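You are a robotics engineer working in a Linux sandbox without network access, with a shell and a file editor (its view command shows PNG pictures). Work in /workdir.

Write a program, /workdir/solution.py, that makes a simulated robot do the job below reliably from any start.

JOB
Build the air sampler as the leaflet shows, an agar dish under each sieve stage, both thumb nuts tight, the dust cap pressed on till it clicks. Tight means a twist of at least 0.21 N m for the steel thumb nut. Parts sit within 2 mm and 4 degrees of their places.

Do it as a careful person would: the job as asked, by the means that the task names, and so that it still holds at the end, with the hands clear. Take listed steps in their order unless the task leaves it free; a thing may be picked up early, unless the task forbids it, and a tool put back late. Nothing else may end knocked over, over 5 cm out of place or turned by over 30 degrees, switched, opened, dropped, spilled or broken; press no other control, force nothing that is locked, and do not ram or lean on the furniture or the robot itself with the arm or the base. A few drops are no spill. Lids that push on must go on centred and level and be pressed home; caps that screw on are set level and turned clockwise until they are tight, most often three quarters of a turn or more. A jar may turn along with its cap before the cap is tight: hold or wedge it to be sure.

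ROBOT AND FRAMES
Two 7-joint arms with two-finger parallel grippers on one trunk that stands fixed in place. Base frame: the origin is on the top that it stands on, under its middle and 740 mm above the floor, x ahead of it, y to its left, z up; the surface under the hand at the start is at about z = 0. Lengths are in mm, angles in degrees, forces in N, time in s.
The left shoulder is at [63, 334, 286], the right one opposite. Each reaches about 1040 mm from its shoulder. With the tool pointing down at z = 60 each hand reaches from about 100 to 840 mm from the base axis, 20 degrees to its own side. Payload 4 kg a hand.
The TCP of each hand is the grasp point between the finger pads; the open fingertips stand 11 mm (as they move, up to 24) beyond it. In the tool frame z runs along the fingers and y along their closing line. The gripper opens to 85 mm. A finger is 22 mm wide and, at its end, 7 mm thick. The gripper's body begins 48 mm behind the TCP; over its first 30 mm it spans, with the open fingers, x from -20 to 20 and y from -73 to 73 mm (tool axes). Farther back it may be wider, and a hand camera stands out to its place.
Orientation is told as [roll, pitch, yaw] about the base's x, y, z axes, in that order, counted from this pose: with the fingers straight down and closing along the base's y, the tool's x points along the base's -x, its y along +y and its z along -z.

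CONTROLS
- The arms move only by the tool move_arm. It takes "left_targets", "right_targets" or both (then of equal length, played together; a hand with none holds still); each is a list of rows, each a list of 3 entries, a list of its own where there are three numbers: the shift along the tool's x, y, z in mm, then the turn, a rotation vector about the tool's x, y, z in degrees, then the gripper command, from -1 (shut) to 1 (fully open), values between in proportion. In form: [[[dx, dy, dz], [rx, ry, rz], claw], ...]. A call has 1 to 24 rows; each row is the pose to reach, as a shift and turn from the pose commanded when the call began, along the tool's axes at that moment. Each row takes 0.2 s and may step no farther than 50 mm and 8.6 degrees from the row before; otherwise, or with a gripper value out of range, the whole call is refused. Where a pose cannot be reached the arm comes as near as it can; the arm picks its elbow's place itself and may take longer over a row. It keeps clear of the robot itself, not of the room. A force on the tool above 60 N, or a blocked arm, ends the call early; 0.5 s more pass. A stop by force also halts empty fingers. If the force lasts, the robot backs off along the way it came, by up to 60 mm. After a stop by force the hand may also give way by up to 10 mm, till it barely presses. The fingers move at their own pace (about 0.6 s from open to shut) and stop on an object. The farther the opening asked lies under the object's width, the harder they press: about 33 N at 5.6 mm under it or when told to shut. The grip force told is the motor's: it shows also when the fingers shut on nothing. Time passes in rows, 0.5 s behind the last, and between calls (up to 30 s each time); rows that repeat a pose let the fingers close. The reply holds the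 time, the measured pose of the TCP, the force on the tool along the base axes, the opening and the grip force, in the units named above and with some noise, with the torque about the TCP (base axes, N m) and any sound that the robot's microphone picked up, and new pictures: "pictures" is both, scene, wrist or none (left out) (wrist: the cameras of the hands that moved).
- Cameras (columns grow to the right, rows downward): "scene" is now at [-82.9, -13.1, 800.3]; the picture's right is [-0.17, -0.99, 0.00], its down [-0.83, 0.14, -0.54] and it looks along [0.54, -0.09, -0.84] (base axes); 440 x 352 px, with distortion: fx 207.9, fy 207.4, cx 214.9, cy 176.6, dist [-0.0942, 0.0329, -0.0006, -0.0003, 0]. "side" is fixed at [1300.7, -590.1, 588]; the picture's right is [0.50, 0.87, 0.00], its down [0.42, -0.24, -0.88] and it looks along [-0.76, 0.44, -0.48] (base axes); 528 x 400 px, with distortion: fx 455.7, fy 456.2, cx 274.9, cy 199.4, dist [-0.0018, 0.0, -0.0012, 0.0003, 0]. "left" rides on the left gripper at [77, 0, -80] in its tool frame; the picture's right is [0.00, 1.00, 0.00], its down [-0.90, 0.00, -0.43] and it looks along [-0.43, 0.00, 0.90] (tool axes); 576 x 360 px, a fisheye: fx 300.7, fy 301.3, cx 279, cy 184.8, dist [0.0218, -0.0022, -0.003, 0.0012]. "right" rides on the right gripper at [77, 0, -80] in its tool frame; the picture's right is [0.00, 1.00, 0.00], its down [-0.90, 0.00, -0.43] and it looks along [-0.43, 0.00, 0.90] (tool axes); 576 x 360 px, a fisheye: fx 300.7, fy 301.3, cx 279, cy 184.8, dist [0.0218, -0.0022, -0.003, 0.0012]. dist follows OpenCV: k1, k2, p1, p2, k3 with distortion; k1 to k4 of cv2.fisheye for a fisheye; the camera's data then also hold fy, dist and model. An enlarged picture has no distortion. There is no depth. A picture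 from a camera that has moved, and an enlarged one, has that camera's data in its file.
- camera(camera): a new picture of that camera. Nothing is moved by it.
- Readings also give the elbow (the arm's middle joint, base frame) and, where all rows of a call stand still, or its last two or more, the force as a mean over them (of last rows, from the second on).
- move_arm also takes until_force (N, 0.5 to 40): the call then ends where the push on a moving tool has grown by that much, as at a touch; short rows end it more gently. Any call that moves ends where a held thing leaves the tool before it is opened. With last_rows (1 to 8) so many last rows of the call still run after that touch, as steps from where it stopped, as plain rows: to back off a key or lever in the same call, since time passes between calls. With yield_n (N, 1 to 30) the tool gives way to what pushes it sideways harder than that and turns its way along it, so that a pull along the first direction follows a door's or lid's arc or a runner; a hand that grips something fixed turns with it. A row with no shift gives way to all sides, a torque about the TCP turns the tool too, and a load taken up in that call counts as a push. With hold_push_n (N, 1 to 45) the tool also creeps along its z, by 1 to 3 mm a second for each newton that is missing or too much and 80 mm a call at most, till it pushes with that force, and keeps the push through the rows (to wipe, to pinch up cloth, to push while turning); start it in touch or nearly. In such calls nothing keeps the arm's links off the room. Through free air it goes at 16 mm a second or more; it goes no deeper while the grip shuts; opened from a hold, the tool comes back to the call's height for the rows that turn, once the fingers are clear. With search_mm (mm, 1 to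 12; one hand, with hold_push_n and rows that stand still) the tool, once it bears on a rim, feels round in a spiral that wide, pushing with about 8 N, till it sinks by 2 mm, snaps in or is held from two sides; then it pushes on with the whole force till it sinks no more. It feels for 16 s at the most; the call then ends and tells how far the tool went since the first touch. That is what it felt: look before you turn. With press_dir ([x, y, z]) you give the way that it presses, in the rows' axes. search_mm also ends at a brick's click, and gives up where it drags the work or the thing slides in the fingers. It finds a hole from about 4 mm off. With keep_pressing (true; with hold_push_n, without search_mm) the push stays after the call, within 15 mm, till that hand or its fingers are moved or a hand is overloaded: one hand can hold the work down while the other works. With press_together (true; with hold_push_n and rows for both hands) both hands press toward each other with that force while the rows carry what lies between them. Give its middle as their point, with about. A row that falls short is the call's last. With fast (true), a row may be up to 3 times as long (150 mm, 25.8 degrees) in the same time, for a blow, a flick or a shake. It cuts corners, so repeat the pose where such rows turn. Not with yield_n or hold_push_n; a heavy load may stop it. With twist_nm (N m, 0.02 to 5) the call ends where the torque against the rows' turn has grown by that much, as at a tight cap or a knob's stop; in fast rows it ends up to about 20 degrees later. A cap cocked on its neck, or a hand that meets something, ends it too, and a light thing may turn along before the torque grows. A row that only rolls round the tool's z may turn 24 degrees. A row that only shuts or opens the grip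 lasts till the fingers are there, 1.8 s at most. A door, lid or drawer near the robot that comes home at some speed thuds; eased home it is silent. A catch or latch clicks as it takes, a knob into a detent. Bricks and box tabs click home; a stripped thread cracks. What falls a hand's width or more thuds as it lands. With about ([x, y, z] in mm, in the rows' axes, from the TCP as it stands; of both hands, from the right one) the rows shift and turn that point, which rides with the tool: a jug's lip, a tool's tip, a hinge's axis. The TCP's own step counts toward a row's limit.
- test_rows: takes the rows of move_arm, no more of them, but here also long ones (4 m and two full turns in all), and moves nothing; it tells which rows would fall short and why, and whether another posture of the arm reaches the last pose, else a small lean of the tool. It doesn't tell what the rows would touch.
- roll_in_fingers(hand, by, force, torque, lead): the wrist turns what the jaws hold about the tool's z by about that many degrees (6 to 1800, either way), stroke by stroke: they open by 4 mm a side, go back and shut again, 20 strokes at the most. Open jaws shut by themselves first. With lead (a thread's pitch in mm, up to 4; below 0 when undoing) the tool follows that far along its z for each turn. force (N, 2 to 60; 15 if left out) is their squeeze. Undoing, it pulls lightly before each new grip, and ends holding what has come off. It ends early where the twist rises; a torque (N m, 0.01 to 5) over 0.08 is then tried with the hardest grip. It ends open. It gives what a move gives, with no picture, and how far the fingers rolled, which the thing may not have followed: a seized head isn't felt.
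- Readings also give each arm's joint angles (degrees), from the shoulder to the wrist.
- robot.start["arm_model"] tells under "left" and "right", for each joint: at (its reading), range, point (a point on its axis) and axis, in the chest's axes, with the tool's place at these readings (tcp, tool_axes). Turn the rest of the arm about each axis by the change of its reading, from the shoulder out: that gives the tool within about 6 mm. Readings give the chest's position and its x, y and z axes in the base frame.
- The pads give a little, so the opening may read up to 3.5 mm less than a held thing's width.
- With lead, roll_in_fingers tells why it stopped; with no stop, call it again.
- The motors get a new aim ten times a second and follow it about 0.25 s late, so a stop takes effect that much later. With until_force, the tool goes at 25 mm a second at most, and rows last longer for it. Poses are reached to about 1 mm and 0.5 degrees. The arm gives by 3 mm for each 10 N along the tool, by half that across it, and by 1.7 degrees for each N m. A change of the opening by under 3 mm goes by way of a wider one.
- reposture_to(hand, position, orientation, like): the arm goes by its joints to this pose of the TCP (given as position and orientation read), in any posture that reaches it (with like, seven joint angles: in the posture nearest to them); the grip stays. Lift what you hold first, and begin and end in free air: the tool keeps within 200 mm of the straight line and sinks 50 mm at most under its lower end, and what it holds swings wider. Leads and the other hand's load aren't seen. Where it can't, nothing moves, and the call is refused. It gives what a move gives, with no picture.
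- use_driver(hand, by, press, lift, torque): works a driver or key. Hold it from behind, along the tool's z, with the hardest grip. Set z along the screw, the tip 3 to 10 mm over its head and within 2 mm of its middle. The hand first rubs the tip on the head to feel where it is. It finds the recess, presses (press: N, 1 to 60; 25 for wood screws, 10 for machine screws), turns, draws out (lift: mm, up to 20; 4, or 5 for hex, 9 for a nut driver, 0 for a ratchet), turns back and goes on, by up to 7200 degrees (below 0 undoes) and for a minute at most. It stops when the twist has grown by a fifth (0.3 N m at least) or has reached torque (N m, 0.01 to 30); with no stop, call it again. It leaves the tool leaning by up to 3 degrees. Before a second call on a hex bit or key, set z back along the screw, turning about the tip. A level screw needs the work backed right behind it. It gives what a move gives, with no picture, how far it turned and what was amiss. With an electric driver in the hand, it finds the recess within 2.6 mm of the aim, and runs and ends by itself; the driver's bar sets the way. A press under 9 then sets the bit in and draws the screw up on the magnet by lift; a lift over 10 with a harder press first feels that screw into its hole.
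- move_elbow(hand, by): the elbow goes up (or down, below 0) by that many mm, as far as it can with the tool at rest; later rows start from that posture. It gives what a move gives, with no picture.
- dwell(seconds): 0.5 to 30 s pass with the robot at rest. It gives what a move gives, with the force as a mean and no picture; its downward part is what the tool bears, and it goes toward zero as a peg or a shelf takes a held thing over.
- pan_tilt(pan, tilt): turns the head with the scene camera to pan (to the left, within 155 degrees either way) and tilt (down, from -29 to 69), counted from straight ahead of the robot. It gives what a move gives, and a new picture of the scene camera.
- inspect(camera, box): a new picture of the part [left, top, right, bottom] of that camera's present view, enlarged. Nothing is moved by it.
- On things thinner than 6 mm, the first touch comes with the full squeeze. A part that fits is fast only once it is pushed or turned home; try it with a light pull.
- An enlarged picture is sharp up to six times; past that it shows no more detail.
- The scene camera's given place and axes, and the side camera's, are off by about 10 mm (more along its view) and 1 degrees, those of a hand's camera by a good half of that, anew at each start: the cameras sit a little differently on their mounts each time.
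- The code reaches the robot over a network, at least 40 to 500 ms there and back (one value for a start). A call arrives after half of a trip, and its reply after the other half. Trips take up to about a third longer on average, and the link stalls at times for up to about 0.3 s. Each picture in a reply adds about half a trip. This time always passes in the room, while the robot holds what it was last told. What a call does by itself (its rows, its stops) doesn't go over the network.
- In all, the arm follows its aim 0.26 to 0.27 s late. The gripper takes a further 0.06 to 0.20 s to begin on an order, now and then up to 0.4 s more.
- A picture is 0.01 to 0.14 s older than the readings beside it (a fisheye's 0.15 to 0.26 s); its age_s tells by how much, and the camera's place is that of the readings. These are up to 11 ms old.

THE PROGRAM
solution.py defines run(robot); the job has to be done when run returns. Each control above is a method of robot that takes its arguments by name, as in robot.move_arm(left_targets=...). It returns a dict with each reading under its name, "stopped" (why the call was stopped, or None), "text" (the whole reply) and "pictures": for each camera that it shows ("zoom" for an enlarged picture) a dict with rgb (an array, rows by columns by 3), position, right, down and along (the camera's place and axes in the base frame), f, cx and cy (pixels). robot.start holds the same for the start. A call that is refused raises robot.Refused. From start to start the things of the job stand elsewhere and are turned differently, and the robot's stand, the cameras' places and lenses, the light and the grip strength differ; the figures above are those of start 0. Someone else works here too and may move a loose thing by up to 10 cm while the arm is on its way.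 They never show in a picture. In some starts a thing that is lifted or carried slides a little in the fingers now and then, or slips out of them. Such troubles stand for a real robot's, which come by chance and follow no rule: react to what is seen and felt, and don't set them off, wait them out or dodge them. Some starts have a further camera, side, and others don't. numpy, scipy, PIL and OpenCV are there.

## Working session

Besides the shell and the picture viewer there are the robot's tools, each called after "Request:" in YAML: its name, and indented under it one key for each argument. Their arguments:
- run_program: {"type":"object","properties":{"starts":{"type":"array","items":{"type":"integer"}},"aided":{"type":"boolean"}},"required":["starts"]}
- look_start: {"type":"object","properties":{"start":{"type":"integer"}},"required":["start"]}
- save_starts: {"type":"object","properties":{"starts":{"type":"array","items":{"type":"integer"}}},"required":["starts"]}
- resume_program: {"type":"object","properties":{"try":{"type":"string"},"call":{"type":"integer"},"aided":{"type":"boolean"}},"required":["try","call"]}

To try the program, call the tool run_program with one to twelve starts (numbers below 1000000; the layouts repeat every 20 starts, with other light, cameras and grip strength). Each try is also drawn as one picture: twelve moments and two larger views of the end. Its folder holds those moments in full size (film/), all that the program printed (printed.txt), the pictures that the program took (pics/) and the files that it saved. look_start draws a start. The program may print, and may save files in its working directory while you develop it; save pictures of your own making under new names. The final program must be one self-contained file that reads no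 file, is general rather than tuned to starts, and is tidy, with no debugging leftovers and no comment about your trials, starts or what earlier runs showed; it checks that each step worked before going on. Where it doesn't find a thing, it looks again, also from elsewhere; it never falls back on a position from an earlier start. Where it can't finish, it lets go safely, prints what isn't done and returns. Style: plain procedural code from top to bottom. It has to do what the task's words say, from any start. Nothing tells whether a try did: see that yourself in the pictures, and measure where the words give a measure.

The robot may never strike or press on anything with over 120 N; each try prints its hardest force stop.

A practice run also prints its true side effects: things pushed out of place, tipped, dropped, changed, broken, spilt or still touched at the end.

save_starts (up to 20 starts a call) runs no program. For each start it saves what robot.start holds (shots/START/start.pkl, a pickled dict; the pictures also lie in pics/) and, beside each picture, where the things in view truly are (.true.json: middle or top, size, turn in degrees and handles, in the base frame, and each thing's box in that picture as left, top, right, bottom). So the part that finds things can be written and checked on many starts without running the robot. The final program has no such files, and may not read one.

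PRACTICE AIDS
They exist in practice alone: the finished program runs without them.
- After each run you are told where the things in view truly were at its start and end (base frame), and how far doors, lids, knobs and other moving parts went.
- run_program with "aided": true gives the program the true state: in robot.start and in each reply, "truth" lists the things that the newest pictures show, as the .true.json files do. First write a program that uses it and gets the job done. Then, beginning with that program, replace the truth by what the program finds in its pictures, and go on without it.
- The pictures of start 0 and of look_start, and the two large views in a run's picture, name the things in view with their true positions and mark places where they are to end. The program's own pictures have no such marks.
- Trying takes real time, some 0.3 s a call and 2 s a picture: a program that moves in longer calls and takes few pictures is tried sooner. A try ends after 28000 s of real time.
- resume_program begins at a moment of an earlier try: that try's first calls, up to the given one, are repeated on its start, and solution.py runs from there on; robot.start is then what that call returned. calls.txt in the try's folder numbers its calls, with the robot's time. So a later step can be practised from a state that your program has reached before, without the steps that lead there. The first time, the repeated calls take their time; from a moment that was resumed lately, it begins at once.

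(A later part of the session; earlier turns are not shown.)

```bash
cd /workdir/dev; cat src/10_head.py src/20_geom.py src/30_move.py
```

```text
"""Builds the air sampler: dishes and sieve stages, inlet cone, yoke, thumb nuts, dust cap.

Lengths are in mm and angles in degrees. A pose of a hand is [x, y, z, heading, lean]: the TCP,
the compass direction of the hand's camera, and how far the fingers lean out in that direction.
A place of a thing is [x, y, z, yaw, tip_x, tip_y]: the middle of its underside, its turn about
the vertical, and how far it is tipped about the base's x and y.
"""
from itertools import islice, product
from types import SimpleNamespace

import cv2
import numpy as np
from scipy.optimize import least_squares
from scipy.spatial import Delaunay
from scipy.spatial.transform import Rotation

HANDS = ("left", "right")
SIDE = {"left": 1, "right": -1}
SHOULDER = {"left": np.array([60.0, 330.0, 286.0]), "right": np.array([60.0, -330.0, 286.0])}
UPPER_ARM, FOREARM, WRIST_TO_TCP = 420.8, 314.3, 309.4
TOOL_DOWN = np.diag([-1.0, 1.0, -1.0])
CAMERA_IN_TOOL = np.array([77.0, 0.0, -80.0])
CAMERA_PITCH = 25.5
LOOK_BACK = 115.0
AMPLE_ROOM, TIGHT_ROOM = 22.0, 8.0
UP = np.array([0.0, 0.0, 1.0, 0.0, 0.0])
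ALONG_X, ALONG_Y, ALONG_Z, ABOUT_Z = np.eye(6)[:4]

# The steps of the leaflet, from the base upward.
COLOURS = ("blue", "green", "yellow", "orange", "red")
STEPS = [name for colour in COLOURS for name in ("dish", colour)] + ["cone", "yoke", "nut", "nut", "cap"]

# The sampler's base: its plate, the seat of the first stage, and the two tie rods.
PLATE_HALF, PLATE_TOP = (95.0, 50.0), 8.0
SEAT_Z, SPIGOT, STAGE_PITCH = 30.0, 5.0, 21.0
ROD_OFFSET, COLLAR_Z, NUT_Z, STUD_Z = 65.0, 165.5, 175.5, 184.0
SEATED_TWIST, TIGHT_TWIST, FIRM_TWIST = 0.1, 0.21, 0.33

# Per kind of part: outer radius, height, width between the pads, height of the fingertips above
# its underside when it is fitted, half of its straight length, and the least support that shows it.
KINDS = {
    "dish": SimpleNamespace(radius=17.5, height=13.0, width=35.0, grip=6.5, half_length=0.0, least=0.55),
    "stage": SimpleNamespace(radius=27.0, height=26.0, width=54.0, grip=4.0, half_length=0.0, least=0.42),
    "cone": SimpleNamespace(radius=27.0, height=56.0, width=16.0, grip=33.0, half_length=0.0, least=0.45),
    "yoke": SimpleNamespace(radius=17.0, height=10.0, width=34.0, grip=1.8, half_length=82.0, least=0.45),
    "nut": SimpleNamespace(radius=14.0, height=15.0, width=28.0, grip=3.0, half_length=0.0, least=0.55),
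    "cap": SimpleNamespace(radius=12.0, height=16.0, width=23.5, grip=3.0, half_length=0.0, least=0.5),
}

# Round things in section, from the axis outward: each corner's radius, height, and how clearly it shows.
PROFILES = {
    "dish": [(15.8, 10, 0), (16.4, 9.2, 1), (16.47, 12.8, 1), (17.5, 12.8, 1), (17.47, 0.4, 1)],
    "stage": [(18.06, 21, 0.5), (18.06, 25, 1), (19, 26, 1), (21.8, 26, 1), (22.8, 25, 1), (22.8, 21, 0.5),
              (26.2, 21, 0), (26.7, 20.5, 1), (26.7, 0, 1)],
    "seat": [(18.06, 30, 0.5), (18.06, 33.9, 1), (19, 35, 1), (21.9, 35.1, 1), (22.9, 34.1, 1), (22.9, 30, 0.5),
             (27.7, 30.2, 1), (30.8, 26.8, 1), (30.8, 8, 0.5)],
    "cone": [(5.4, 40, 0), (5.4, 55, 1), (5.9, 56, 1), (7, 56, 1), (7.95, 55, 1), (8, 30, 0.5), (13.95, 30, 1),
             (26.85, 12, 1), (26.8, 0, 1)],
    "cap": [(11, 16, 1), (11.8, 14.8, 1), (11.75, 0.2, 1)],
    "nut": [(4.4, 8, 0), (4.4, 14.7, 1), (5, 14.8, 1), (12.96, 14.9, 1), (13.85, 14, 0), (13.85, 0, 0)],
}
# Oblong things as half length, half width and height, and the circles by which round ones are sought.
OBLONGS = {"yoke": (82.0, 17.0, 10.0), "base": (94.45, 49.45, 7.0)}
TOP_RINGS = {
    "dish": [(16.5, 13.0), (17.5, 13.0)],
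    "stage": [(18.1, 25.0), (19.0, 26.0), (21.8, 26.0), (22.8, 25.0), (26.5, 21.0)],
    "cone": [(14.0, 30.0), (5.5, 56.0), (7.5, 56.0)],
    "nut": [(13.2, 15.0), (4.5, 15.0)],
    "cap": [(11.4, 16.0)],
}

STAGE_HUES = {"blue": 215.0, "green": 140.0, "yellow": 52.0, "orange": 27.0, "red": 2.0}
# The coloured drawings on the leaflet: colour, and place along and up its leaning sheet.
LEAFLET_SPOTS = (("blue", -33, 228), ("green", 101, 228), ("yellow", -168, 139), ("orange", -33, 140), ("red", 102, 140))
LEAFLET_SLOPE = 63.0
BENCH_TINT = np.array([0.92, 1.0, 1.05])
FAINT_EDGE = 5.0
EDGE_ERROR = 0.2
CLEAR_SUPPORT = 0.45

S = SimpleNamespace()


class Setback(Exception):
    """A step went wrong in a way that allows another attempt."""


class Blocked(Setback):
    """No clear way was found, and nothing has moved."""


# ---------------------------------------------------------------- geometry and arm model

def wrap(angle):
    return (np.asarray(angle) + 180.0) % 360.0 - 180.0


def compass(angle):
    """Level unit vectors in the given directions."""
    angle = np.radians(angle)
    return np.stack([np.cos(angle), np.sin(angle), np.zeros_like(angle)], -1)


def bearing(vector):
    return np.degrees(np.arctan2(vector[..., 1], vector[..., 0]))


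def rotation(vector):
    return cv2.Rodrigues(np.radians(np.array(vector, float)))[0]


def turn_between(axes, other):
    """The rotation vector, along the first axes, that turns them into the other."""
    return Rotation.from_matrix(axes.T @ other).as_rotvec(degrees=True)


def place_at(x, y, z=0.0, yaw=0.0):
    return np.array([x, y, z, yaw, 0.0, 0.0])


def place_axes(place):
    return rotation([place[4], place[5], 0.0]) @ rotation([0.0, 0.0, place[3]])


def placed(points, place):
    return place[:3] + points @ place_axes(place).T


def tool_axes(pose):
    """The tool's x, y and z as columns, for one pose or for many."""
    out, lean = compass(pose[..., 3]), np.radians(pose[..., 4:5])
    x = out * np.cos(lean) + UP[:3] * np.sin(lean)
    z = out * np.sin(lean) - UP[:3] * np.cos(lean)
    return np.stack([x, np.cross(z, x), z], -1)


def fingertip(opening):
    """How far the fingertips stand beyond the TCP: they swing forward as they close."""
    return np.sqrt(57.5 ** 2 - (opening / 2 - 5.5) ** 2) - 33.0


def posture(hand, poses):
    """The elbow-up posture for each pose, and whether it keeps away from the arm's limits."""
    axes = tool_axes(poses)
    x, z = axes[..., 0], axes[..., 2]
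    reach = poses[..., :3] - WRIST_TO_TCP * z - SHOULDER[hand]
    radius, span = np.hypot(reach[..., 0], reach[..., 1]), np.linalg.norm(reach, axis=-1)
    bend = np.arccos(np.clip((span ** 2 - UPPER_ARM ** 2 - FOREARM ** 2) / (2 * UPPER_ARM * FOREARM), -1, 1))
    lift = np.arctan2(radius, reach[..., 2]) - np.arctan2(FOREARM * np.sin(bend), UPPER_ARM + FOREARM * np.cos(bend))
    swing = bearing(reach)
    out, across = compass(swing), compass(swing + 90)
    forearm = out * np.sin(lift + bend)[..., None] + UP[:3] * np.cos(lift + bend)[..., None]
    under = np.cross(across, forearm)
    z_under, z_across = (z * under).sum(-1), (z * across).sum(-1)
    sign = np.where(z_under < 0, -1.0, 1.0)
    roll = np.arctan2(sign * z_across, sign * z_under)
    flex = sign * np.degrees(np.arccos(np.clip((z * forearm).sum(-1), -1, 1)))
    hinge = across * np.cos(roll)[..., None] - under * np.sin(roll)[..., None]
    twist = np.degrees(np.arctan2((x * hinge).sum(-1), (x * np.cross(z, hinge)).sum(-1)))
    in_plane = np.abs(z_across) < 0.2
    turned = np.abs(np.where(in_plane, wrap(poses[..., 3] - swing), twist))
    slack = np.min([(radius - 90) / 20, (span - 250) / 8, (731 - span) / 4, (116 - np.abs(flex)) / 8,
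                    (168 - turned) / 13, (160 - np.abs(swing)) / 10,
                    np.maximum((0.28 - np.abs(z_across)) / 0.1, z_under / 0.15)], axis=0)
    mirror = -SIDE[hand]
    joints = np.stack([mirror * swing, np.degrees(lift), 0 * swing, np.degrees(bend),
                       -mirror * np.degrees(roll), flex, mirror * twist], -1)
    elbow = SHOULDER[hand] + UPPER_ARM * (out * np.sin(lift)[..., None] + UP[:3] * np.cos(lift)[..., None])
    return SimpleNamespace(good=slack > 1, passable=slack > 0, joints=joints, elbow=elbow,
                           wrist=reach + SHOULDER[hand], span=span, turned=turned)


def to_polar(hand, pose):
    """A pose as the wrist's radius and swing about the shoulder, height, relative heading and lean."""
    reach = pose[:3] - WRIST_TO_TCP * tool_axes(pose)[:, 2] - SHOULDER[hand]
    swing = bearing(reach)
    return np.array([np.hypot(reach[0], reach[1]), swing, pose[2], wrap(pose[3] - swing), pose[4]])


def from_polar(hand, polar):
    heading, lean = polar[..., 1] + polar[..., 3], polar[..., 4]
    flat = (SHOULDER[hand] + polar[..., :1] * compass(polar[..., 1])
            + WRIST_TO_TCP * np.sin(np.radians(lean))[..., None] * compass(heading))
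    return np.stack([flat[..., 0], flat[..., 1], polar[..., 2], heading, lean], -1)


# ---------------------------------------------------------------- obstacles

def lattice(low, high, step=12.0):
    """Spheres of radius 0 that fill a box."""
    ticks = [np.linspace(a, b, int(np.ceil(abs(b - a) / step)) + 1) for a, b in zip(low, high)]
    return np.stack(np.meshgrid(*ticks, [0.0]), -1).reshape(-1, 4)


def hand_spheres(opening):
    """The hand as spheres [x, y, z, radius] in the tool frame."""
    half, tip = opening / 2, fingertip(opening)
    finger = [lattice((-11, half, tip), (11, half + 7, tip)),
              lattice((-11, half, tip - 30), (11, half + 14, tip - 6))]
    for share in np.linspace(0, 1, 5):
        z, outer = (1 - share) * (tip - 39) - share * 92, (1 - share) * (half + 31) + share * 68
        finger += [lattice((-15, outer, z), (15, outer, z), 15), lattice((-20, outer - 30, z), (20, outer - 15, z), 20)]
    finger = np.vstack(finger)
    wrist = [[0, 0, -110, 40], [0, 0, -135, 41]] + [[0, 0, z, 48] for z in np.linspace(-170, -WRIST_TO_TCP, 5)]
    return np.vstack([finger, finger * [1, -1, 1, 1], wrist,
                      lattice((-20, -22, -48), (20, 22, -48), 15),
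                      lattice((-54, -15, -120), (-34, 15, -80), 20),
                      lattice((60, -14, -120), (98, 14, -80), 20),
                      lattice((36, -46, -165), (78, 46, -143), 22)])


def load_spheres(held):
    """The held part's underside as spheres in the tool frame."""
    kind = KINDS[held.part.kind]
    if kind.half_length:
        rim = lattice((-kind.half_length, -kind.radius, 0), (kind.half_length, kind.radius, 0))[:, :3]
    else:
        rim = np.vstack([kind.radius * compass(np.arange(0, 360, 22.5)), [[0, 0, 0]]])
    return np.c_[held.origin + rim @ held.axes.T, np.zeros(len(rim))]


def column(centre, radius, top, bottom=-50.0):
    """An upright obstacle: x, y, yaw, half length, half width, rounding, bottom, top."""
    return [centre[0], centre[1], 0.0, 0.0, 0.0, radius, bottom, top]


def block(centre, yaw, half_length, half_width, top, bottom=-50.0):
    return [centre[0], centre[1], yaw, half_length, half_width, 0.0, bottom, top]


def rod_places():
    return [S.base[:3] + sign * ROD_OFFSET * compass(S.base[3]) for sign in (1, -1)]


def part_obstacles(part, bottom=-50.0):
    kind, place = KINDS[part.kind], part.place
    if kind.half_length:
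        return [block(place, place[3], kind.half_length, kind.radius, place[2] + kind.height, bottom)]
    if part.kind == "cone":
        return [column(place, radius, place[2] + top, bottom) for radius, top in ((27, 20), (21, 30), (8, 56))]
    return [column(place, kind.radius, place[2] + kind.height, bottom)]


def leaflet_obstacles():
    back = compass(S.leaflet[3] + 90)
    return [block(S.leaflet[:3] + back * (depth + 200) / 2, S.leaflet[3], 225, (215 - depth) / 2, 2 * depth + 30)
            for depth in range(0, 135, 15)]


def outer_side_open(hand):
    """The leaflet has its back to the wall; the arm on that side must not swing outward."""
    return S.leaflet is not None and SIDE[hand] * compass(S.leaflet[3] + 90)[1] < 0.5


def rest_pose(hand):
    swing = SIDE[hand] * (50.0 if outer_side_open(hand) else -14.0)
    return from_polar(hand, np.array([290.0, swing, 420.0, 0.0, 0.0]))


def obstacles(hand, skip=(), other_parked=False):
    """All that is known to stand in this hand's way, but for the parts to skip."""
    found = [column((0, 0), 54, 48), block((-27, 0), 0, 95, 28, 102), column((-85, 0), 80, 900, 720)]
    found += [column((-10 - 0.13 * (z - 50), 0), 28, z + 100, z) for z in range(100, 800, 100)]
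    for other in HANDS:
        found += [column(SHOULDER[other], 49, 200), column(SHOULDER[other], 75, 345, 200)]
        if not outer_side_open(other):
            found.append(block((0, SIDE[other] * 900), 0, 2000, 495, 2000))
        if other != hand:
            pose = rest_pose(other) if other_parked else S.aim[other]
            arm = posture(other, pose)
            found.append(column(pose, 100, pose[2] + 350, pose[2] - 30))
            links = np.vstack([np.linspace(SHOULDER[other], arm.elbow, 6), np.linspace(arm.elbow, arm.wrist, 5)])
            found += [column(point, 65, point[2] + 65, point[2] - 65) for point in links]
    if S.leaflet is None:
        return np.array(found + [block((0, 0), 0, 2000, 2000, 280)])
    found += leaflet_obstacles()
    if S.base is None:
        return np.array(found + [block((0, 0), 0, 2000, 2000, STUD_Z + 20)])
    found += [block(S.base, S.base[3], *PLATE_HALF, PLATE_TOP + 0.5), column(S.base, 32, SEAT_Z),
              column(S.base, 23, SEAT_Z + SPIGOT), block(S.base, S.base[3], 6, 56, 24)]
    found += [column(placed(np.array([x, y, 0]), S.base), 6, PLATE_TOP + 3) for x, y in product((-86, 86), (-41, 41))]
    for rod in rod_places():
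        found += [column(rod, 8, COLLAR_Z), column(rod, 4, STUD_Z)]
    for part in S.parts + [S.stray]:
        if part is not None and not any(part is other for other in skip):
            found += part_obstacles(part, part.place[2] - 3 if part.fitted else -50.0)
    return np.array(found)


def distances(points, things):
    """Signed distances of points (rows) from obstacles (columns)."""
    things = things.astype(np.float32)
    points = points.astype(np.float32)
    cos, sin = np.cos(np.radians(things[:, 2])), np.sin(np.radians(things[:, 2]))
    dx, dy, z = points[:, :1] - things[:, 0], points[:, 1:2] - things[:, 1], points[:, 2:3]
    along = np.maximum(np.abs(dx * cos + dy * sin) - things[:, 3], 0)
    across = np.maximum(np.abs(dy * cos - dx * sin) - things[:, 4], 0)
    level = np.sqrt(along ** 2 + across ** 2) - things[:, 5]
    upright = np.maximum(z - things[:, 7], things[:, 6] - z)
    return np.maximum(level, upright)


def clearance(hand, poses, opening, things, held=None):
    """For each pose, the least gap (up to 40 mm) between the arm with its load and the obstacles."""
    spheres = hand_spheres(opening)
    if held is not None:
        spheres = np.vstack([spheres, load_spheres(held)])
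    arm = posture(hand, poses)
    shares = np.linspace(0.2, 1.0, 5)[:, None]
    radii = np.r_[spheres[:, 3], np.full(len(shares), 55.0)]
    behind_fingers = np.r_[spheres[:, 2] < -45, np.ones(len(shares), bool)]
    gaps = np.empty(len(poses))
    for i, (pose, axes) in enumerate(zip(poses, tool_axes(poses))):
        points = np.vstack([pose[:3] + spheres[:, :3] @ axes.T, arm.wrist[i] + shares * (arm.elbow[i] - arm.wrist[i])])
        near = things[distances(np.vstack([pose[:3] - 70 * axes[:, 2], arm.wrist[i], points[-3], points[-1]]), things).min(0) < 175]
        gap = (distances(points, near) - radii[:, None]).min() if len(near) else 40.0
        gaps[i] = min(40.0, gap, (points[:, 2] - radii)[behind_fingers].min())
    return gaps


# ---------------------------------------------------------------- moving

def note(reply):
    S.reading.update({key: value for key, value in reply.items() if key != "pictures"})
    S.clicked = S.clicked or any(sound in str(reply.get("heard")) for sound in ("snap", "click"))
    return reply


def measured(hand):
    """The TCP and the tool's axes as last read."""
    turn = Rotation.from_euler("xyz", S.reading[hand + "_orientation"], degrees=True)
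    return np.array(S.reading[hand + "_position"], float), turn.as_matrix() @ TOOL_DOWN


def measured_pose(hand):
    position, axes = measured(hand)
    heading = bearing(axes[:, 1]) + 90
    lean = np.degrees(np.arctan2(axes[:, 2] @ compass(heading), -axes[2, 2]))
    return np.r_[position, heading, lean]


def take_aim_from_reading(hand):
    """After a stop the commanded pose is unknown: the measured one stands in for it."""
    S.aim[hand], S.aim_axes[hand], S.rests[hand] = measured_pose(hand), measured(hand)[1], 1


def trim_aim(hand):
    """The arm comes to rest a little beside its commanded pose, so one reading only nudges the estimate of it."""
    S.rests[hand] = min(S.rests[hand] + 1, 5)
    position, axes = measured(hand)
    S.aim[hand][:3] += (position - S.aim[hand][:3]) / S.rests[hand]
    S.aim_axes[hand] = S.aim_axes[hand] @ rotation(turn_between(S.aim_axes[hand], axes) / S.rests[hand])


def arrived(hand):
    position, axes = measured(hand)
    return np.linalg.norm(position - S.aim[hand][:3]) < 6 and np.linalg.norm(turn_between(axes, S.aim_axes[hand])) < 4


def hold_as_placed(hand, part, place):
    position, axes = measured(hand)
    S.held[hand] = SimpleNamespace(part=part, origin=(place[:3] - position) @ axes, axes=axes.T @ place_axes(place))


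def held_place(hand):
    held, (position, axes) = S.held[hand], measured(hand)
    turned = axes @ held.axes
    upright = turned[:, 2]
    return np.r_[position + axes @ held.origin, bearing(turned[:, 0]), np.degrees(np.arcsin([-upright[1], upright[0]]))]


def check_hold(hand, reply, way):
    """Should the held part have left the fingers, notes where: some rows back on the way that the hand came."""
    if S.held[hand] is None:
        return
    part, width = S.held[hand].part, reply[hand + "_gripper_width"]
    if width < 0.7 * KINDS[part.kind].width:
        way = np.array(way)[:, :3] - measured(hand)[0]
        part.place = held_place(hand) + np.r_[way[max(np.linalg.norm(way, axis=1).argmin() - 3, 0)], 0.0, 0.0, 0.0]
        S.held[hand], S.stray = None, part
        raise Setback(f"the {part.name} has slipped out of the fingers")
    if part.kind == "stage" and width < KINDS["stage"].width - 6 and S.held[hand].origin[2] < fingertip(width) + 15:
        S.held[hand].origin[2] = fingertip(width) + 22
        raise Setback(f"the {part.name} stage has slid down and hangs by its rim")


def follow(hand, poses, opening=None, **options):
    """Plays the poses as rows. Gives the last reply; a stop leaves the remaining rows out."""
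    if opening is not None:
        S.opening[hand] = float(np.clip(opening, 0, 85))
    poses, way, claw = list(poses), [S.aim[hand], *poses], S.opening[hand] / 42.5 - 1
    while True:
        rows, origin, axes = [], S.aim[hand][:3], S.aim_axes[hand]
        while poses and len(rows) < 24:
            turn = turn_between(axes, tool_axes(poses[0]))
            if np.linalg.norm(turn) > 160:
                break
            S.aim[hand] = np.array(poses.pop(0))
            rows.append([(axes.T @ (S.aim[hand][:3] - origin)).tolist(), turn.tolist(), claw])
        S.aim_axes[hand] = tool_axes(S.aim[hand])
        reply = note(S.robot.move_arm(**{hand + "_targets": rows}, **options))
        if reply["stopped"]:
            take_aim_from_reading(hand)
        check_hold(hand, reply, way)
        if reply["stopped"] or not poses or not arrived(hand):
            return reply


def paced(curve, speed=45.0):
    """Rows along a finely sampled curve of poses, easing in and out."""
    steps = np.diff(curve, axis=0)
    effort = np.maximum(np.linalg.norm(steps[:, :3], axis=1) / speed, np.hypot(steps[:, 3], steps[:, 4]) / 7.8)
    length = np.r_[0, np.cumsum(effort + 1e-9)]
    pace = np.ones(int(np.ceil(length[-1])) + 1)
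    pace[[0, -1]] = 0.5
    marks = np.cumsum(pace) / pace.sum() * length[-1]
    return np.stack([np.interp(marks, length, values) for values in curve.T], -1)


def line(start, end, speed=45.0):
    end = np.r_[end[:3], start[3] + wrap(end[3] - start[3]), end[4]]
    return paced(np.linspace(start, end, 2), speed)


def sweep(hand, poses, opening=None):
    """Plays poses that are expected to touch nothing, and comes to rest."""
    reply = follow(hand, list(poses) + [poses[-1]], opening)
    if reply["stopped"]:
        raise Setback(f"the {hand} arm was stopped: {reply['stopped']}")
    if not arrived(hand):
        take_aim_from_reading(hand)
        raise Setback(f"the {hand} hand fell short of its goal")
    trim_aim(hand)


def glide(hand, pose, opening=None, speed=45.0):
    sweep(hand, line(S.aim[hand], pose, speed), opening)


def settle(hand, pose, within=0.5):
    """Goes to a pose exactly. The joints stick, and a dwindling circle round the pose frees them."""
    glide(hand, pose, speed=10.0)
    circle = np.c_[np.linspace(2.2, 0, 13)[:, None] * compass(np.arange(13) * 90.0), np.zeros((13, 2))]
    for _ in range(4):
        if np.linalg.norm(measured(hand)[0][:2] - pose[:2]) < within:
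            break
        sweep(hand, pose + circle)


def feel_along(hand, pose, force, speed=5.0):
    """Straight to a pose, ending early at a touch. Tells whether it touched."""
    speed = max(speed, np.linalg.norm(pose[:3] - S.aim[hand][:3]) / 22)
    return bool(follow(hand, line(S.aim[hand], pose, speed), until_force=force)["stopped"])


def set_fingers(hand, opening):
    return follow(hand, [S.aim[hand]] * 3, opening)


def routes(hand, goal):
    """Ways to the goal that rise, swing about the shoulder and sink; the short, low ones first."""
    start, end = to_polar(hand, S.aim[hand]), to_polar(hand, goal)
    floor = max(start[2], end[2])
    heights = [floor] + [z for z in (110, 150, 200, 240, 280, 330, 390) if abs(z - floor) > 15 and z > min(start[2], end[2])]
    options = []
    for height in heights:
        first, last = np.r_[start[:2], height, start[3:]], np.r_[end[:2], height, end[3:]]
        vias = [[], [np.r_[first[:3], last[3:]]], [np.r_[last[:3], first[3:]]],
                [np.r_[first[:3], 0, first[4]], np.r_[last[:3], 0, last[4]]]]
        for radius in (170, 270, 420, 560):
            vias.append([np.r_[radius, (first[1:] + last[1:]) / 2]])
            for heading in (first[3], last[3], 0.0):
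                vias.append([np.r_[radius, first[1:3], heading, first[4]], np.r_[radius, last[1:3], heading, last[4]]])
        ways = [(0, [first, *via, last]) for via in vias] + [(60, [first]), (60, [last])]
        for handicap, corners in ways:
            corners = [start, *corners, end]
            legs = [paced(from_polar(hand, np.linspace(a, b, 16)))
                    for a, b in zip(corners, corners[1:]) if np.abs(a - b).max() > 1e-6]
            path = np.vstack(legs + [goal])
            options.append((len(path) + handicap + 0.04 * height + 60 * (height < floor), path))
    return [path for _, path in sorted(options, key=lambda option: option[0])]


def plan_route(hand, goal, opening):
    """The best route with ample room, else a tight one in shorter rows, else None. Near its ends it may have less room."""
    things, held = obstacles(hand), S.held[hand]
    ends = np.array([S.aim[hand], goal])
    end_gaps = clearance(hand, ends, opening, things, held)
    for room, path in product((AMPLE_ROOM, TIGHT_ROOM), routes(hand, goal)):
        fine = np.repeat(path, 2, axis=0)[:-1]
        fine[1::2] += np.c_[np.diff(path[:, :3], axis=0), wrap(np.diff(path[:, 3:], axis=0))] / 2
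        from_ends = np.linalg.norm(fine[:, None, :2] - ends[:, :2], axis=2)
        turned = np.abs(wrap(fine[:, None, 3] - ends[:, 3]))
        wanted = np.minimum(room, (end_gaps - 3 + (0.1 * from_ends + 0.2 * turned) * room / AMPLE_ROOM).min(1))
        leaving = np.linalg.norm(fine[:, :3] - ends[0, :3], axis=1) + turned[:, 0] < 20
        if (posture(hand, fine).passable | leaving).all() and all(
                (clearance(hand, fine[rows], opening, things, held) >= wanted[rows]).all()
                for rows in (slice(0, None, 6), slice(None))):
            return path if room == AMPLE_ROOM else fine
    return None


def reposture(hand, pose):
    """Goes to a pose by the joints, with the elbow up."""
    orientation = Rotation.from_matrix(tool_axes(pose) @ TOOL_DOWN).as_euler("xyz", degrees=True)
    reply = note(S.robot.reposture_to(hand=hand, position=pose[:3].tolist(), orientation=orientation.tolist(),
                                      like=posture(hand, pose).joints.tolist()))
    S.aim[hand], S.aim_axes[hand], S.rests[hand] = np.array(pose), tool_axes(pose), 5
    if reply["stopped"]:
        take_aim_from_reading(hand)
        raise Setback(f"the {hand} arm was stopped: {reply['stopped']}")


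def raise_elbow(hand, drift):
    """The arm lets its elbow drift sideways; the planning counts on it being up."""
    wanted = posture(hand, S.aim[hand]).elbow
    if np.linalg.norm(wanted - S.reading[hand + "_elbow"]) > drift:
        note(S.robot.move_elbow(hand=hand, by=float(max(wanted[2] - S.reading[hand + "_elbow"][2], 10.0))))


def take_route(hand, goal, opening=None):
    """Takes the hand to a pose round all that is known to be in the way. By the wall, the elbow is watched closely."""
    if opening is None:
        opening = S.opening[hand]
    held = S.held[hand]
    path = plan_route(hand, goal, KINDS[held.part.kind].width if held else max(opening, S.opening[hand]))
    if path is None:
        raise Blocked(f"no clear way for the {hand} hand")
    pieces, drift = (1, 110.0) if outer_side_open(hand) else (1 + len(path) // 4, 35.0)
    for piece in np.array_split(path, pieces):
        sweep(hand, piece, opening)
        raise_elbow(hand, drift)


def travel(hand, goal, opening=None):
    """Takes a route to the pose. If that has turned the upper arm right round, it is turned back high up."""
    take_route(hand, goal, opening)
    if S.held[hand] is None and abs(S.reading[hand + "_joint angles"][2]) > 100:
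        high = from_polar(hand, np.array([330.0, np.clip(to_polar(hand, goal)[1], -65, 65), 420.0, 0.0, 0.0]))
        if plan_route(hand, high, S.opening[hand]) is not None:
            take_route(hand, high)
            reposture(hand, high)
            take_route(hand, goal)


def park(hand):
    if np.linalg.norm(S.aim[hand][:3] - rest_pose(hand)[:3]) > 5:
        travel(hand, rest_pose(hand))


def viewpoints(hand, target, ranges, leans=(-15, 0, 12, 25, 40, 55)):
    """Poses that have the target near the middle of the hand camera's picture."""
    grid = np.stack(np.meshgrid(np.arange(0.0, 360, 15), leans, ranges), -1).reshape(-1, 3)
    poses = np.c_[np.zeros((len(grid), 3)), grid[:, :2]]
    slant = np.radians(grid[:, 1:2] - CAMERA_PITCH + 4)
    sight = compass(grid[:, 0]) * np.sin(slant) - UP[:3] * np.cos(slant)
    poses[:, :3] = target[:3] - grid[:, 2:] * sight - tool_axes(poses) @ CAMERA_IN_TOOL
    arm = posture(hand, poses)
    keep = arm.good & (arm.turned < 135) & (np.abs(arm.joints[:, 5]) < 100)
    return poses[keep], np.degrees(np.abs(slant[keep, 0])), grid[keep, 2]


def go_and_view(hand, target, ranges, heading=None, lean=0.0):
    """Moves to a clear viewpoint of the target: a steep one near by, or the nearest to a heading and lean."""
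    poses, slants, spans = viewpoints(hand, target, ranges)
    if not len(poses):
        return False
    here = to_polar(hand, S.aim[hand])
    turns = np.array([abs(to_polar(hand, pose)[3] - here[3]) for pose in poses])
    costs = slants + 0.08 * spans + 0.1 * turns + 0.03 * np.linalg.norm(poses[:, :3] - S.aim[hand][:3], axis=1)
    if heading is not None:
        costs = np.abs(wrap(poses[:, 3] - heading)) + 0.7 * np.abs(poses[:, 4] - lean) + 0.2 * spans
    things, tries = obstacles(hand), 0
    for pose in poses[np.argsort(costs)]:
        if clearance(hand, pose[None], 85.0, things)[0] < 24:
            continue
        try:
            travel(hand, pose, 85.0)
            return True
        except Setback:
            tries += 1
            if tries == 4:
                break
    return False
```

```bash
cd /workdir/dev; cat src/40_see.py
```

```text
# ---------------------------------------------------------------- pictures

def enlarge(camera, box):
    """A pinhole picture of a part of a camera's view."""
    picture = S.robot.inspect(camera=camera, box=[int(value) for value in box])["pictures"]["zoom"]
    left, _, right = np.linalg.svd(np.array([picture["right"], picture["down"], picture["along"]], float).T)
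    return SimpleNamespace(camera=camera, rgb=np.asarray(picture["rgb"], np.float32), f=picture["f"],
                           position=np.array(picture["position"], float), axes=left @ right,
                           middle=np.array([picture["cx"], picture["cy"]]))


def zoom(hand, target, radius):
    """An enlarged picture of what lies within the radius round the target."""
    lens = S.lens[hand]
    position, axes = measured(hand)
    looking = axes @ rotation([0, -CAMERA_PITCH, 0]) @ rotation([0, 0, 90])
    raw = SimpleNamespace(camera=hand, position=position + axes @ CAMERA_IN_TOOL, axes=looking, f=1.0, middle=0.0)
    slope = project(raw, target[:3])
    steepness = max(np.linalg.norm(slope), 1e-6)
    middle = np.array([lens["cx"], lens["cy"]]) + lens["f"] * np.arctan(steepness) * slope / steepness
    half = max(36.0, lens["f"] * np.arctan(radius / np.linalg.norm(target[:3] - raw.position)))
    size = np.array(lens["rgb"].shape[1::-1])
    low, high = np.clip(middle - half, 0, size), np.clip(middle + half, 0, size)
    if (high - low).min() < 24:
        raise Setback(f"the {hand} camera does not face its target")
    view = enlarge(hand, (*low, *high))
    view.tool, view.opening = (position, axes), S.reading[hand + "_gripper_width"]
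    return view


def eye(view, mount=None):
    """The camera's place, corrected for how it sits on its mount."""
    return view.position + view.axes @ (S.mount[view.camera] if mount is None else mount)[:3]


def project(view, points, mount=None):
    """Pixels of points. A mount holds the camera's shift, its turn and its lens's error in percent."""
    mount = S.mount[view.camera] if mount is None else mount
    local = (points - eye(view, mount)) @ (view.axes @ rotation(mount[3:6]))
    slope = local[..., :2] / np.maximum(local[..., 2:], 1.0)
    steepness = np.linalg.norm(slope, axis=-1, keepdims=True) + 1e-9
    angle = np.minimum(np.arctan(steepness) * (1 + mount[6] / 100), 1.5)
    return view.middle + view.f * slope * np.tan(angle) / steepness


def inside(view, pixels, margin=2.0):
    return ((pixels >= margin) & (pixels < np.array(view.rgb.shape[1::-1]) - 1 - margin)).all(-1)


def sample(image, pixels):
    spots = pixels.reshape(-1, pixels.shape[-2] if pixels.ndim > 1 else 1, 2).astype(np.float32)
    values = cv2.remap(image, spots, None, cv2.INTER_LINEAR, borderMode=cv2.BORDER_REPLICATE)
    return values.reshape(*pixels.shape[:-1], -1)


def pixels_per_mm(view, point):
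    return view.f / ((point[:3] - view.position) @ view.axes[:, 2])


def top_view(view, image, centre, half, step):
    """The level plane through the centre as seen in the image, and which of it is in view."""
    ticks = np.arange(-half, half + step / 2, step)
    xs, ys = np.meshgrid(centre[0] + ticks[::8], centre[1] + ticks[::8])
    coarse = project(view, np.stack([xs, ys, np.full_like(xs, centre[2])], -1)).astype(np.float32)
    shrink = np.array([[0.125, 0, 0], [0, 0.125, 0]])
    pixels = cv2.warpAffine(coarse, shrink, (len(ticks),) * 2, flags=cv2.INTER_LINEAR | cv2.WARP_INVERSE_MAP,
                            borderValue=(-1e4, -1e4))
    return cv2.remap(image, pixels, None, cv2.INTER_LINEAR, borderMode=cv2.BORDER_REPLICATE), inside(view, pixels)


def edge_field(image, faint):
    """Edges as doubled-angle vectors, of about length 1 where they are clear, whatever their sign."""
    gx, gy = (cv2.Sobel(image, cv2.CV_32F, *order, scale=0.125) for order in ((1, 0), (0, 1)))
    xx, yy, xy = (gx * gx).mean(-1), (gy * gy).mean(-1), (gx * gy).mean(-1)
    around = cv2.dilate(xx + yy, np.ones((3, 3)))
    return np.stack([xx - yy, 2 * xy], -1) / (around + faint ** 2)[..., None]


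def hue_and_saturation(view, rgb):
    """With the light's colour taken out; the bench, which fills most of a picture, is bluish grey."""
    light = np.median(view.rgb[::8, ::8].reshape(-1, 3), axis=0) / BENCH_TINT
    hue, saturation = [], []
    for colour in (rgb / (light / light.max()), rgb):
        hsv = cv2.cvtColor(colour.astype(np.float32).reshape(-1, 1, 3), cv2.COLOR_RGB2HSV).reshape(rgb.shape)
        hue.append(hsv[..., 0])
        saturation.append(hsv[..., 1])
    return hue[0], np.minimum(*saturation)


# ---------------------------------------------------------------- outlines of the things

def ring(radius, z, weight=1.0, centre=(0.0, 0.0), gap=1.5):
    """A circular edge as rows of point, tangent and weight."""
    out = compass(np.linspace(0, 360, max(int(2 * np.pi * radius / gap), 32), endpoint=False))
    return np.c_[[*centre, z] + radius * out, np.cross(UP[:3], out), np.full(len(out), weight)]


def rectangle(half_length, half_width, z, gap=2.0):
    """A level rectangle; its short sides weigh as much as its long ones."""
    corners = np.array([[1, 1, 0], [-1, 1, 0], [-1, -1, 0], [1, -1, 0]]) * [half_length, half_width, 0] + [0, 0, z]
    sides = []
    for start, end in zip(corners, np.roll(corners, -1, 0)):
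        length = np.linalg.norm(end - start)
        points = np.linspace(start, end, int(length / gap))[1:-1]
        sides.append(np.c_[points, np.tile(np.r_[(end - start) / length, 2 * half_width / length], (len(points), 1))])
    return np.vstack(sides)


def outline_of(kind):
    rings = [ring(*corner) for corner in PROFILES.get(kind, []) if corner[2]]
    if kind == "yoke":
        rings = [ring(9.0, 10.0, 0.5)] + [ring(5.0, 10.0, 0.3, (x, 0)) for x in (-ROD_OFFSET, ROD_OFFSET)]
    return np.vstack(rings + ([rectangle(*OBLONGS[kind])] if kind in OBLONGS else []))


OUTLINES = {kind: outline_of(kind) for kind in (*PROFILES, *OBLONGS)}


def behind_fingers(view, points):
    position, axes = view.tool
    rays = (points + np.linspace(0, 0.9, 19)[:, None, None] * (eye(view) - points) - position) @ axes
    beside = np.abs(rays[..., 1]) - view.opening / 2
    return ((np.abs(rays[..., 0]) < 13) & (beside > -1) & (beside < 18) & (rays[..., 2] < fingertip(view.opening) + 1)).any(0)


def facing(view, kind, place):
    """The rows of the outline that the thing itself does not hide from the view."""
    outline = OUTLINES[kind]
    if kind not in PROFILES:
        return outline
    sight = (eye(view) - place[:3]) @ place_axes(place) - outline[:, :3]
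    sight /= np.linalg.norm(sight, axis=1, keepdims=True)
    rays = outline[:, :3] + np.r_[0.5:8:0.5, 8:50:2][:, None, None] * sight
    radii, heights, _ = np.array(PROFILES[kind]).T
    surface = np.interp(np.hypot(rays[..., 0], rays[..., 1]), np.minimum.accumulate(radii[::-1])[::-1], heights)
    return outline[(rays[..., 2] > surface - 0.05).all(0)]


def outline_in(view, kind, place):
    """The outline as the view shows it: points in the thing's frame, pixels, normals, weights and the share in view."""
    outline = facing(view, kind, place)
    points = placed(outline[:, :3], place)
    pixels = project(view, points)
    along = project(view, placed(outline[:, :3] + 0.1 * outline[:, 3:6], place)) - pixels
    normals = along[:, ::-1] * [1, -1] / (np.linalg.norm(along, axis=1, keepdims=True) + 1e-9)
    shown = inside(view, pixels) & ~behind_fingers(view, points)
    return SimpleNamespace(points=outline[shown, :3], pixels=pixels[shown], normals=normals[shown],
                           weights=outline[shown, 6], share=outline[shown, 6].sum() / max(outline[:, 6].sum(), 1))


def agreement(view, seen, pixels, scale):
    """How well the picture's edges at these pixels run along the outline's, point by point."""
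    blur = 0.6 if scale < 3 else 0.9
    fields = view.__dict__.setdefault("edges", {})
    if blur not in fields:
        fields[blur] = edge_field(cv2.GaussianBlur(view.rgb, (0, 0), blur), FAINT_EDGE / (0.4 + blur))
    x, y = seen.normals.T
    return (sample(fields[blur], pixels) * np.c_[x * x - y * y, 2 * x * y]).sum(-1)


def support(view, kind, place):
    """How well the picture's edges bear out a thing at a place, from 0 to about 1."""
    seen, scale = outline_in(view, kind, place), pixels_per_mm(view, place)
    if seen.share < 0.5:
        return 0.0
    slack = np.array([-1, 0, 1])[:, None, None] * max(0.2 * scale, 1.0)
    return np.average(agreement(view, seen, seen.pixels + slack * seen.normals, scale).max(0), weights=seen.weights) * np.sqrt(seen.share)


def best_of(view, kind, place, changes):
    """Tries all these changes of the place, and gives the place that the picture's edges bear out best."""
    seen = outline_in(view, kind, place)
    if seen.share < 0.3:
        return place
    pick = slice(None, None, 1 + len(seen.points) // 300)
    seen = SimpleNamespace(**{name: getattr(seen, name)[pick] for name in ("points", "pixels", "normals", "weights")})
    slopes = np.array([project(view, placed(seen.points, place + step)) - seen.pixels for step in np.eye(6)], np.float32)
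    scores = [agreement(view, seen, seen.pixels + np.tensordot(batch, slopes, 1), pixels_per_mm(view, place)) @ seen.weights
              for batch in np.array_split(changes.astype(np.float32), 1 + len(changes) // 2000)]
    return place + changes[np.argmax(np.concatenate(scores))]


def changes_along(*ways):
    """All combinations of steps along the ways, each given as a direction, a reach and a step."""
    ticks = np.meshgrid(*[np.arange(-round(reach / step), round(reach / step) + 1) * step for _, reach, step in ways])
    return np.stack(ticks, -1).reshape(-1, len(ways)) @ np.array([direction for direction, _, _ in ways])


def edge_matches(view, kind, place, window):
    """For the outline's points, the nearest clear edge within the window (mm) along their normals."""
    seen, scale = outline_in(view, kind, place), pixels_per_mm(view, place)
    seen.view, normals = view, seen.normals
    if len(normals) < 8:
        return seen
    offsets = np.arange(-8, 9) * max(window * scale, 2.0) / 7
    smooth = cv2.GaussianBlur(view.rgb, (0, 0), max(0.6, 0.1 * scale))
    spots = seen.pixels[:, None] + offsets[:, None] * normals[:, None]
    aside = 0.25 * scale * (normals[:, ::-1] * [1, -1])[:, None]
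    rise = sum(sample(smooth, spots + step * aside + 0.5 * normals[:, None])
               - sample(smooth, spots + step * aside - 0.5 * normals[:, None]) for step in (-1, 0, 1)) / 3
    strength = np.sqrt((rise ** 2).mean(-1)) * scale
    before, middle, after = strength[:, :-2], strength[:, 1:-1], strength[:, 2:]
    merit = (middle > before) * (middle >= after) * np.sqrt(middle) * np.exp(-1.5 * (offsets[1:-1] / offsets[-2]) ** 2)
    rows, best = np.arange(len(normals)), merit.argmax(1)
    before, middle, after = before[rows, best], middle[rows, best], after[rows, best]
    shift = offsets[best + 1] + 0.5 * (offsets[1] - offsets[0]) * (after - before) / np.maximum(2 * middle - before - after, 1e-6)
    seen.pixels = seen.pixels + (merit[rows, best] > 0)[:, None] * shift[:, None] * normals
    seen.weights = (merit[rows, best] > 0) * np.sqrt(seen.weights) * middle / np.hypot(middle, 4 * FAINT_EDGE) / scale
    return seen


def misfit(match, place, mount=None):
    """How far the outline lies from its matched edges, in mm, eased for strays and scaled for least squares."""
    gaps = ((project(match.view, placed(match.points, place), mount) - match.pixels) * match.normals).sum(1)
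    gaps = gaps * match.weights / EDGE_ERROR
    return np.sign(gaps) * np.sqrt(np.log1p(gaps ** 2) * 40 / max(len(gaps), 40))


def refine(views, kind, place, spread, windows):
    """The place that best fits the edges in the views. The spread tells how far each figure may stray."""
    expected, spread = place, np.array(spread, float)
    free = spread > 0
    place = np.array(place, float)
    for window in windows:
        matches = [edge_matches(view, kind, place, window) for view in views]

        def residuals(values):
            place[free] = values
            return np.concatenate([misfit(match, place) for match in matches] + [(values - expected[free]) / spread[free]])

        place[free] = least_squares(residuals, place[free], method="lm", max_nfev=80).x
    return place


def towards_eye(view, place):
    """The change of a place that raises it by 1 mm and leaves it where it is in the picture."""
    sight = eye(view) - place[:3]
    return np.r_[sight / sight[2], 0.0, 0.0, 0.0]


def tipping(kind, axis):
    """The change of a place that tips it by one degree about a level axis through its top."""
    return np.r_[np.cross(KINDS[kind].height * UP[:3], np.radians(axis)), 0.0, axis[:2]]


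def fit(view, kind, place, reach, rise=0.0, turn=0.0, tip=None):
    """The place of a thing that may be off by so much sideways, in height, in yaw, and tipped as given."""
    scale = pixels_per_mm(view, place)
    step, size = max(0.25, 1.0 / scale), np.abs(OUTLINES[kind][:, 0]).max()
    depth_step = 1.5 * step * (eye(view)[2] - place[2]) / size
    for share, coarseness in ((1.0, 1.4), (0.2, 1.0)):
        ways = [(ALONG_X, max(share * reach, 3 * step), coarseness * step), (ALONG_Y, max(share * reach, 3 * step), coarseness * step)]
        if rise:
            ways.append((towards_eye(view, place), max(share * rise, depth_step / 2), coarseness * depth_step / 2))
        if turn:
            ways.append((ABOUT_Z, share * turn, np.degrees(coarseness * step / size)))
        if tip is not None:
            ways.append((tip, 15.0 * share, np.degrees(2 * coarseness * step / size)))
        place = best_of(view, kind, place, changes_along(*ways))
    spread = np.array([1.0, 1.0, 2.0 * (rise > 0), 1.0 * (turn > 0)] + [2.0 * (tip is not None)] * 2)
    return refine([view], kind, place, spread * max(1.0, 6 / scale), (1.8 * step, 1.4 * step))


def fit_freely(view, other, kind, place):
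    """The place of a thing that may be tipped any way: the other view tells how far it is from the first."""
    step, size = max(0.4, 1.0 / pixels_per_mm(view, place)), np.abs(OUTLINES[kind][:, 0]).max()
    spread = (2, 2, 4, 2.0 * (kind in OBLONGS), 5, 5)
    for reach, rise, tip in ((1.6, 16, 16), (0.8, 4, 6)):
        sideways = [(ALONG_X, reach, step), (ALONG_Y, reach, step)]
        tips = [(tipping(kind, axis), tip, np.degrees(1.5 * reach / size)) for axis in np.eye(3)[:2]]
        place = best_of(view, kind, place, changes_along(*sideways, *tips))
        place = best_of(other, kind, place, changes_along(*sideways, (towards_eye(view, place), rise, 1.0)))
        place = refine([view, other], kind, place, spread, (3 * step, 1.5 * step))
    return place


# ---------------------------------------------------------------- finding things

def likely_places(view, kind, centre, half, count):
    """The places near the centre where the edges on the thing's top fit best, by trying them all."""
    oblong = kind in OBLONGS
    outline = rectangle(*OBLONGS[kind], 1.0) if oblong else np.vstack([ring(*circle, gap=0.5) for circle in TOP_RINGS[kind]])
    step = max(1.5, half / 150) if oblong else max(0.5, half / 320)
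    reach = int(np.linalg.norm(outline[:, :2], axis=1).max() / step) + 3
    size = 8 * step * np.ceil((half + (110 if oblong else 30)) / step / 8)
    fields = view.__dict__.setdefault("planes", {})
    for z in np.unique(outline[:, 2].round()):
        if (z, size, *centre[:3]) not in fields:
            smooth = cv2.GaussianBlur(view.rgb, (0, 0), max(0.3, 0.5 * step * pixels_per_mm(view, centre)))
            image, seen = top_view(view, smooth, centre[:3] + [0, 0, z], size, step)
            fields[z, size, *centre[:3]] = edge_field(image, FAINT_EDGE * min(step, 1.0)) * seen[..., None]
    yaws, totals = np.arange(0, 180, 2.5) if oblong else [0.0], []
    for yaw in yaws:
        turned, total = rotation([0, 0, yaw]), 0.0
        cells = np.round(outline[:, :3] @ turned.T / step).astype(int) + reach
        doubled = 2 * np.radians(bearing(outline[:, 3:6]) + yaw + 90)
        for z in np.unique(outline[:, 2].round()):
            level = outline[:, 2].round() == z
            for layer, wave in enumerate((np.cos, np.sin)):
                kernel = np.zeros((2 * reach + 1,) * 2)
                np.add.at(kernel, (cells[level, 1], cells[level, 0]), (wave(doubled) * outline[:, 6])[level] / outline[:, 6].sum())
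                total = total + cv2.filter2D(fields[z, size, *centre[:3]][..., layer], -1, kernel)
        totals.append(cv2.GaussianBlur(total, (0, 0), 0.7))
    total, best = np.max(totals, 0), np.argmax(totals, 0)
    peaks = np.argwhere((total == cv2.dilate(total, np.ones((int(15 / step),) * 2))) & (total > 0.1))
    peaks = [(i, j) for i, j in peaks[np.argsort(-total[tuple(peaks.T)])] if np.abs(np.array([i, j]) * step - size).max() <= half]
    return [place_at(centre[0] + j * step - size, centre[1] + i * step - size, centre[2], yaws[best[i, j]])
            for i, j in peaks[:count]]


def colour_at(view, place, radius, z):
    """The median colour on a circle round the thing's axis."""
    return np.median(sample(view.rgb, project(view, placed(ring(radius, z)[:, :3], place))), axis=0)


def richest_tint(view, place, radii, z):
    """The hue and saturation of the most coloured quarter of these circles, which glare has bleached least."""
    colours = sample(view.rgb, project(view, placed(np.vstack([ring(radius, z)[:, :3] for radius in radii]), place)))
    saturation = hue_and_saturation(view, colours)[1]
    return hue_and_saturation(view, np.median(colours[saturation >= np.percentile(saturation, 75)], axis=0))


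def name_by_looks(view, kind, place):
    """The name of the thing, if its colours suit the kind."""
    radius, z = {"stage": (20.7, 26), "dish": (11, 10), "cone": (22, 20), "yoke": (13, 10), "nut": (9, 15), "cap": (8, 16)}[kind]
    face, bench = colour_at(view, place, radius, z), np.median(view.rgb[::8, ::8])
    saturation = hue_and_saturation(view, face)[1]
    coloured = saturation > 0.22 or face.max() > 240
    if kind == "stage":
        hue, richness = richest_tint(view, place, (18, 19.5, 21, 22.5, 24), 23)
        name = min(STAGE_HUES, key=lambda colour: abs(wrap(hue - STAGE_HUES[colour])))
        return name if coloured and richness > (0.3 if name == "blue" else 0.16) else None
    if kind == "dish":
        hue, richness = richest_tint(view, place, (8, 11, 13.5, 15.5), 10)
        rim_hue, rim_saturation = hue_and_saturation(view, colour_at(view, place, 22, 13))
        rimmed = place[2] == 0 and abs(wrap(rim_hue - 30)) < 50 and rim_saturation > 0.5 * saturation
        suits = coloured and richness > 0.1 and 20 < hue < 75 and not rimmed
    elif kind == "yoke":
        suits = face.mean() < 0.75 * bench
    elif kind == "cap":
        suits = saturation < 0.15 and min(face.mean(), colour_at(view, place, 2, z).mean()) > min(1.1 * bench, 245)
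    else:
        suits = max(saturation, hue_and_saturation(view, colour_at(view, place, *TOP_RINGS[kind][0]))[1]) < 0.3
    return kind if suits else None


def sightings(view, kind, centre, half, count=8):
    """The things of one kind that the view shows near the centre."""
    found = []
    for place in likely_places(view, kind, centre, half, count):
        name = name_by_looks(view, kind, place)
        if name is not None:
            if kind in OBLONGS:
                place = refine([view], kind, place, (2, 2, 0, 2, 0, 0), (2.5, 1.5))
            found.append(SimpleNamespace(kind=kind, name=name, place=place, view=view, score=support(view, kind, place)))
    return found


def leaflet_in(view):
    """How well the leaflet's coloured drawings fit the view at best, and the middle of its lower edge there."""
    step, half, slope = 6.0, 1056.0, np.radians(LEAFLET_SLOPE)
    hue, saturation = hue_and_saturation(view, view.rgb)
    paper = np.clip(5 * (view.rgb[..., 0] / np.percentile(view.rgb[..., 0], 35) - 1.25), 0, 1) * (saturation < 0.25)
    layers = []
    for colour, _, up in LEAFLET_SPOTS:
        ink = np.exp(-(wrap(hue - STAGE_HUES[colour]) / (25 if colour in COLOURS[:2] else 14)) ** 2)
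        ink = ink * np.clip(5 * saturation - 1.2, 0, 1)
        image, seen = top_view(view, np.dstack([ink, paper]).astype(np.float32), UP[:3] * up * np.sin(slope), half, step)
        ink, around = (cv2.GaussianBlur(image[..., i] * seen, (0, 0), blur / step) for i, blur in enumerate((12, 25)))
        layers.append(np.sqrt(np.minimum(ink, 0.4)) * np.minimum(3 * around, 1))
    best = (0.0, None)
    for yaw in np.arange(0, 360, 2.5):
        total = 0.0
        for layer, (_, along, up) in zip(layers, LEAFLET_SPOTS):
            dx, dy, _ = (along * compass(yaw) + up * np.cos(slope) * compass(yaw + 90)) / step
            total = total + cv2.warpAffine(layer, np.array([[1, 0, -dx], [0, 1, -dy]]), layer.shape) / len(layers)
        _, score, _, (i, j) = cv2.minMaxLoc(total)
        if score > best[0]:
            best = (score, place_at(i * step - half, j * step - half, yaw=yaw))
    return best
```

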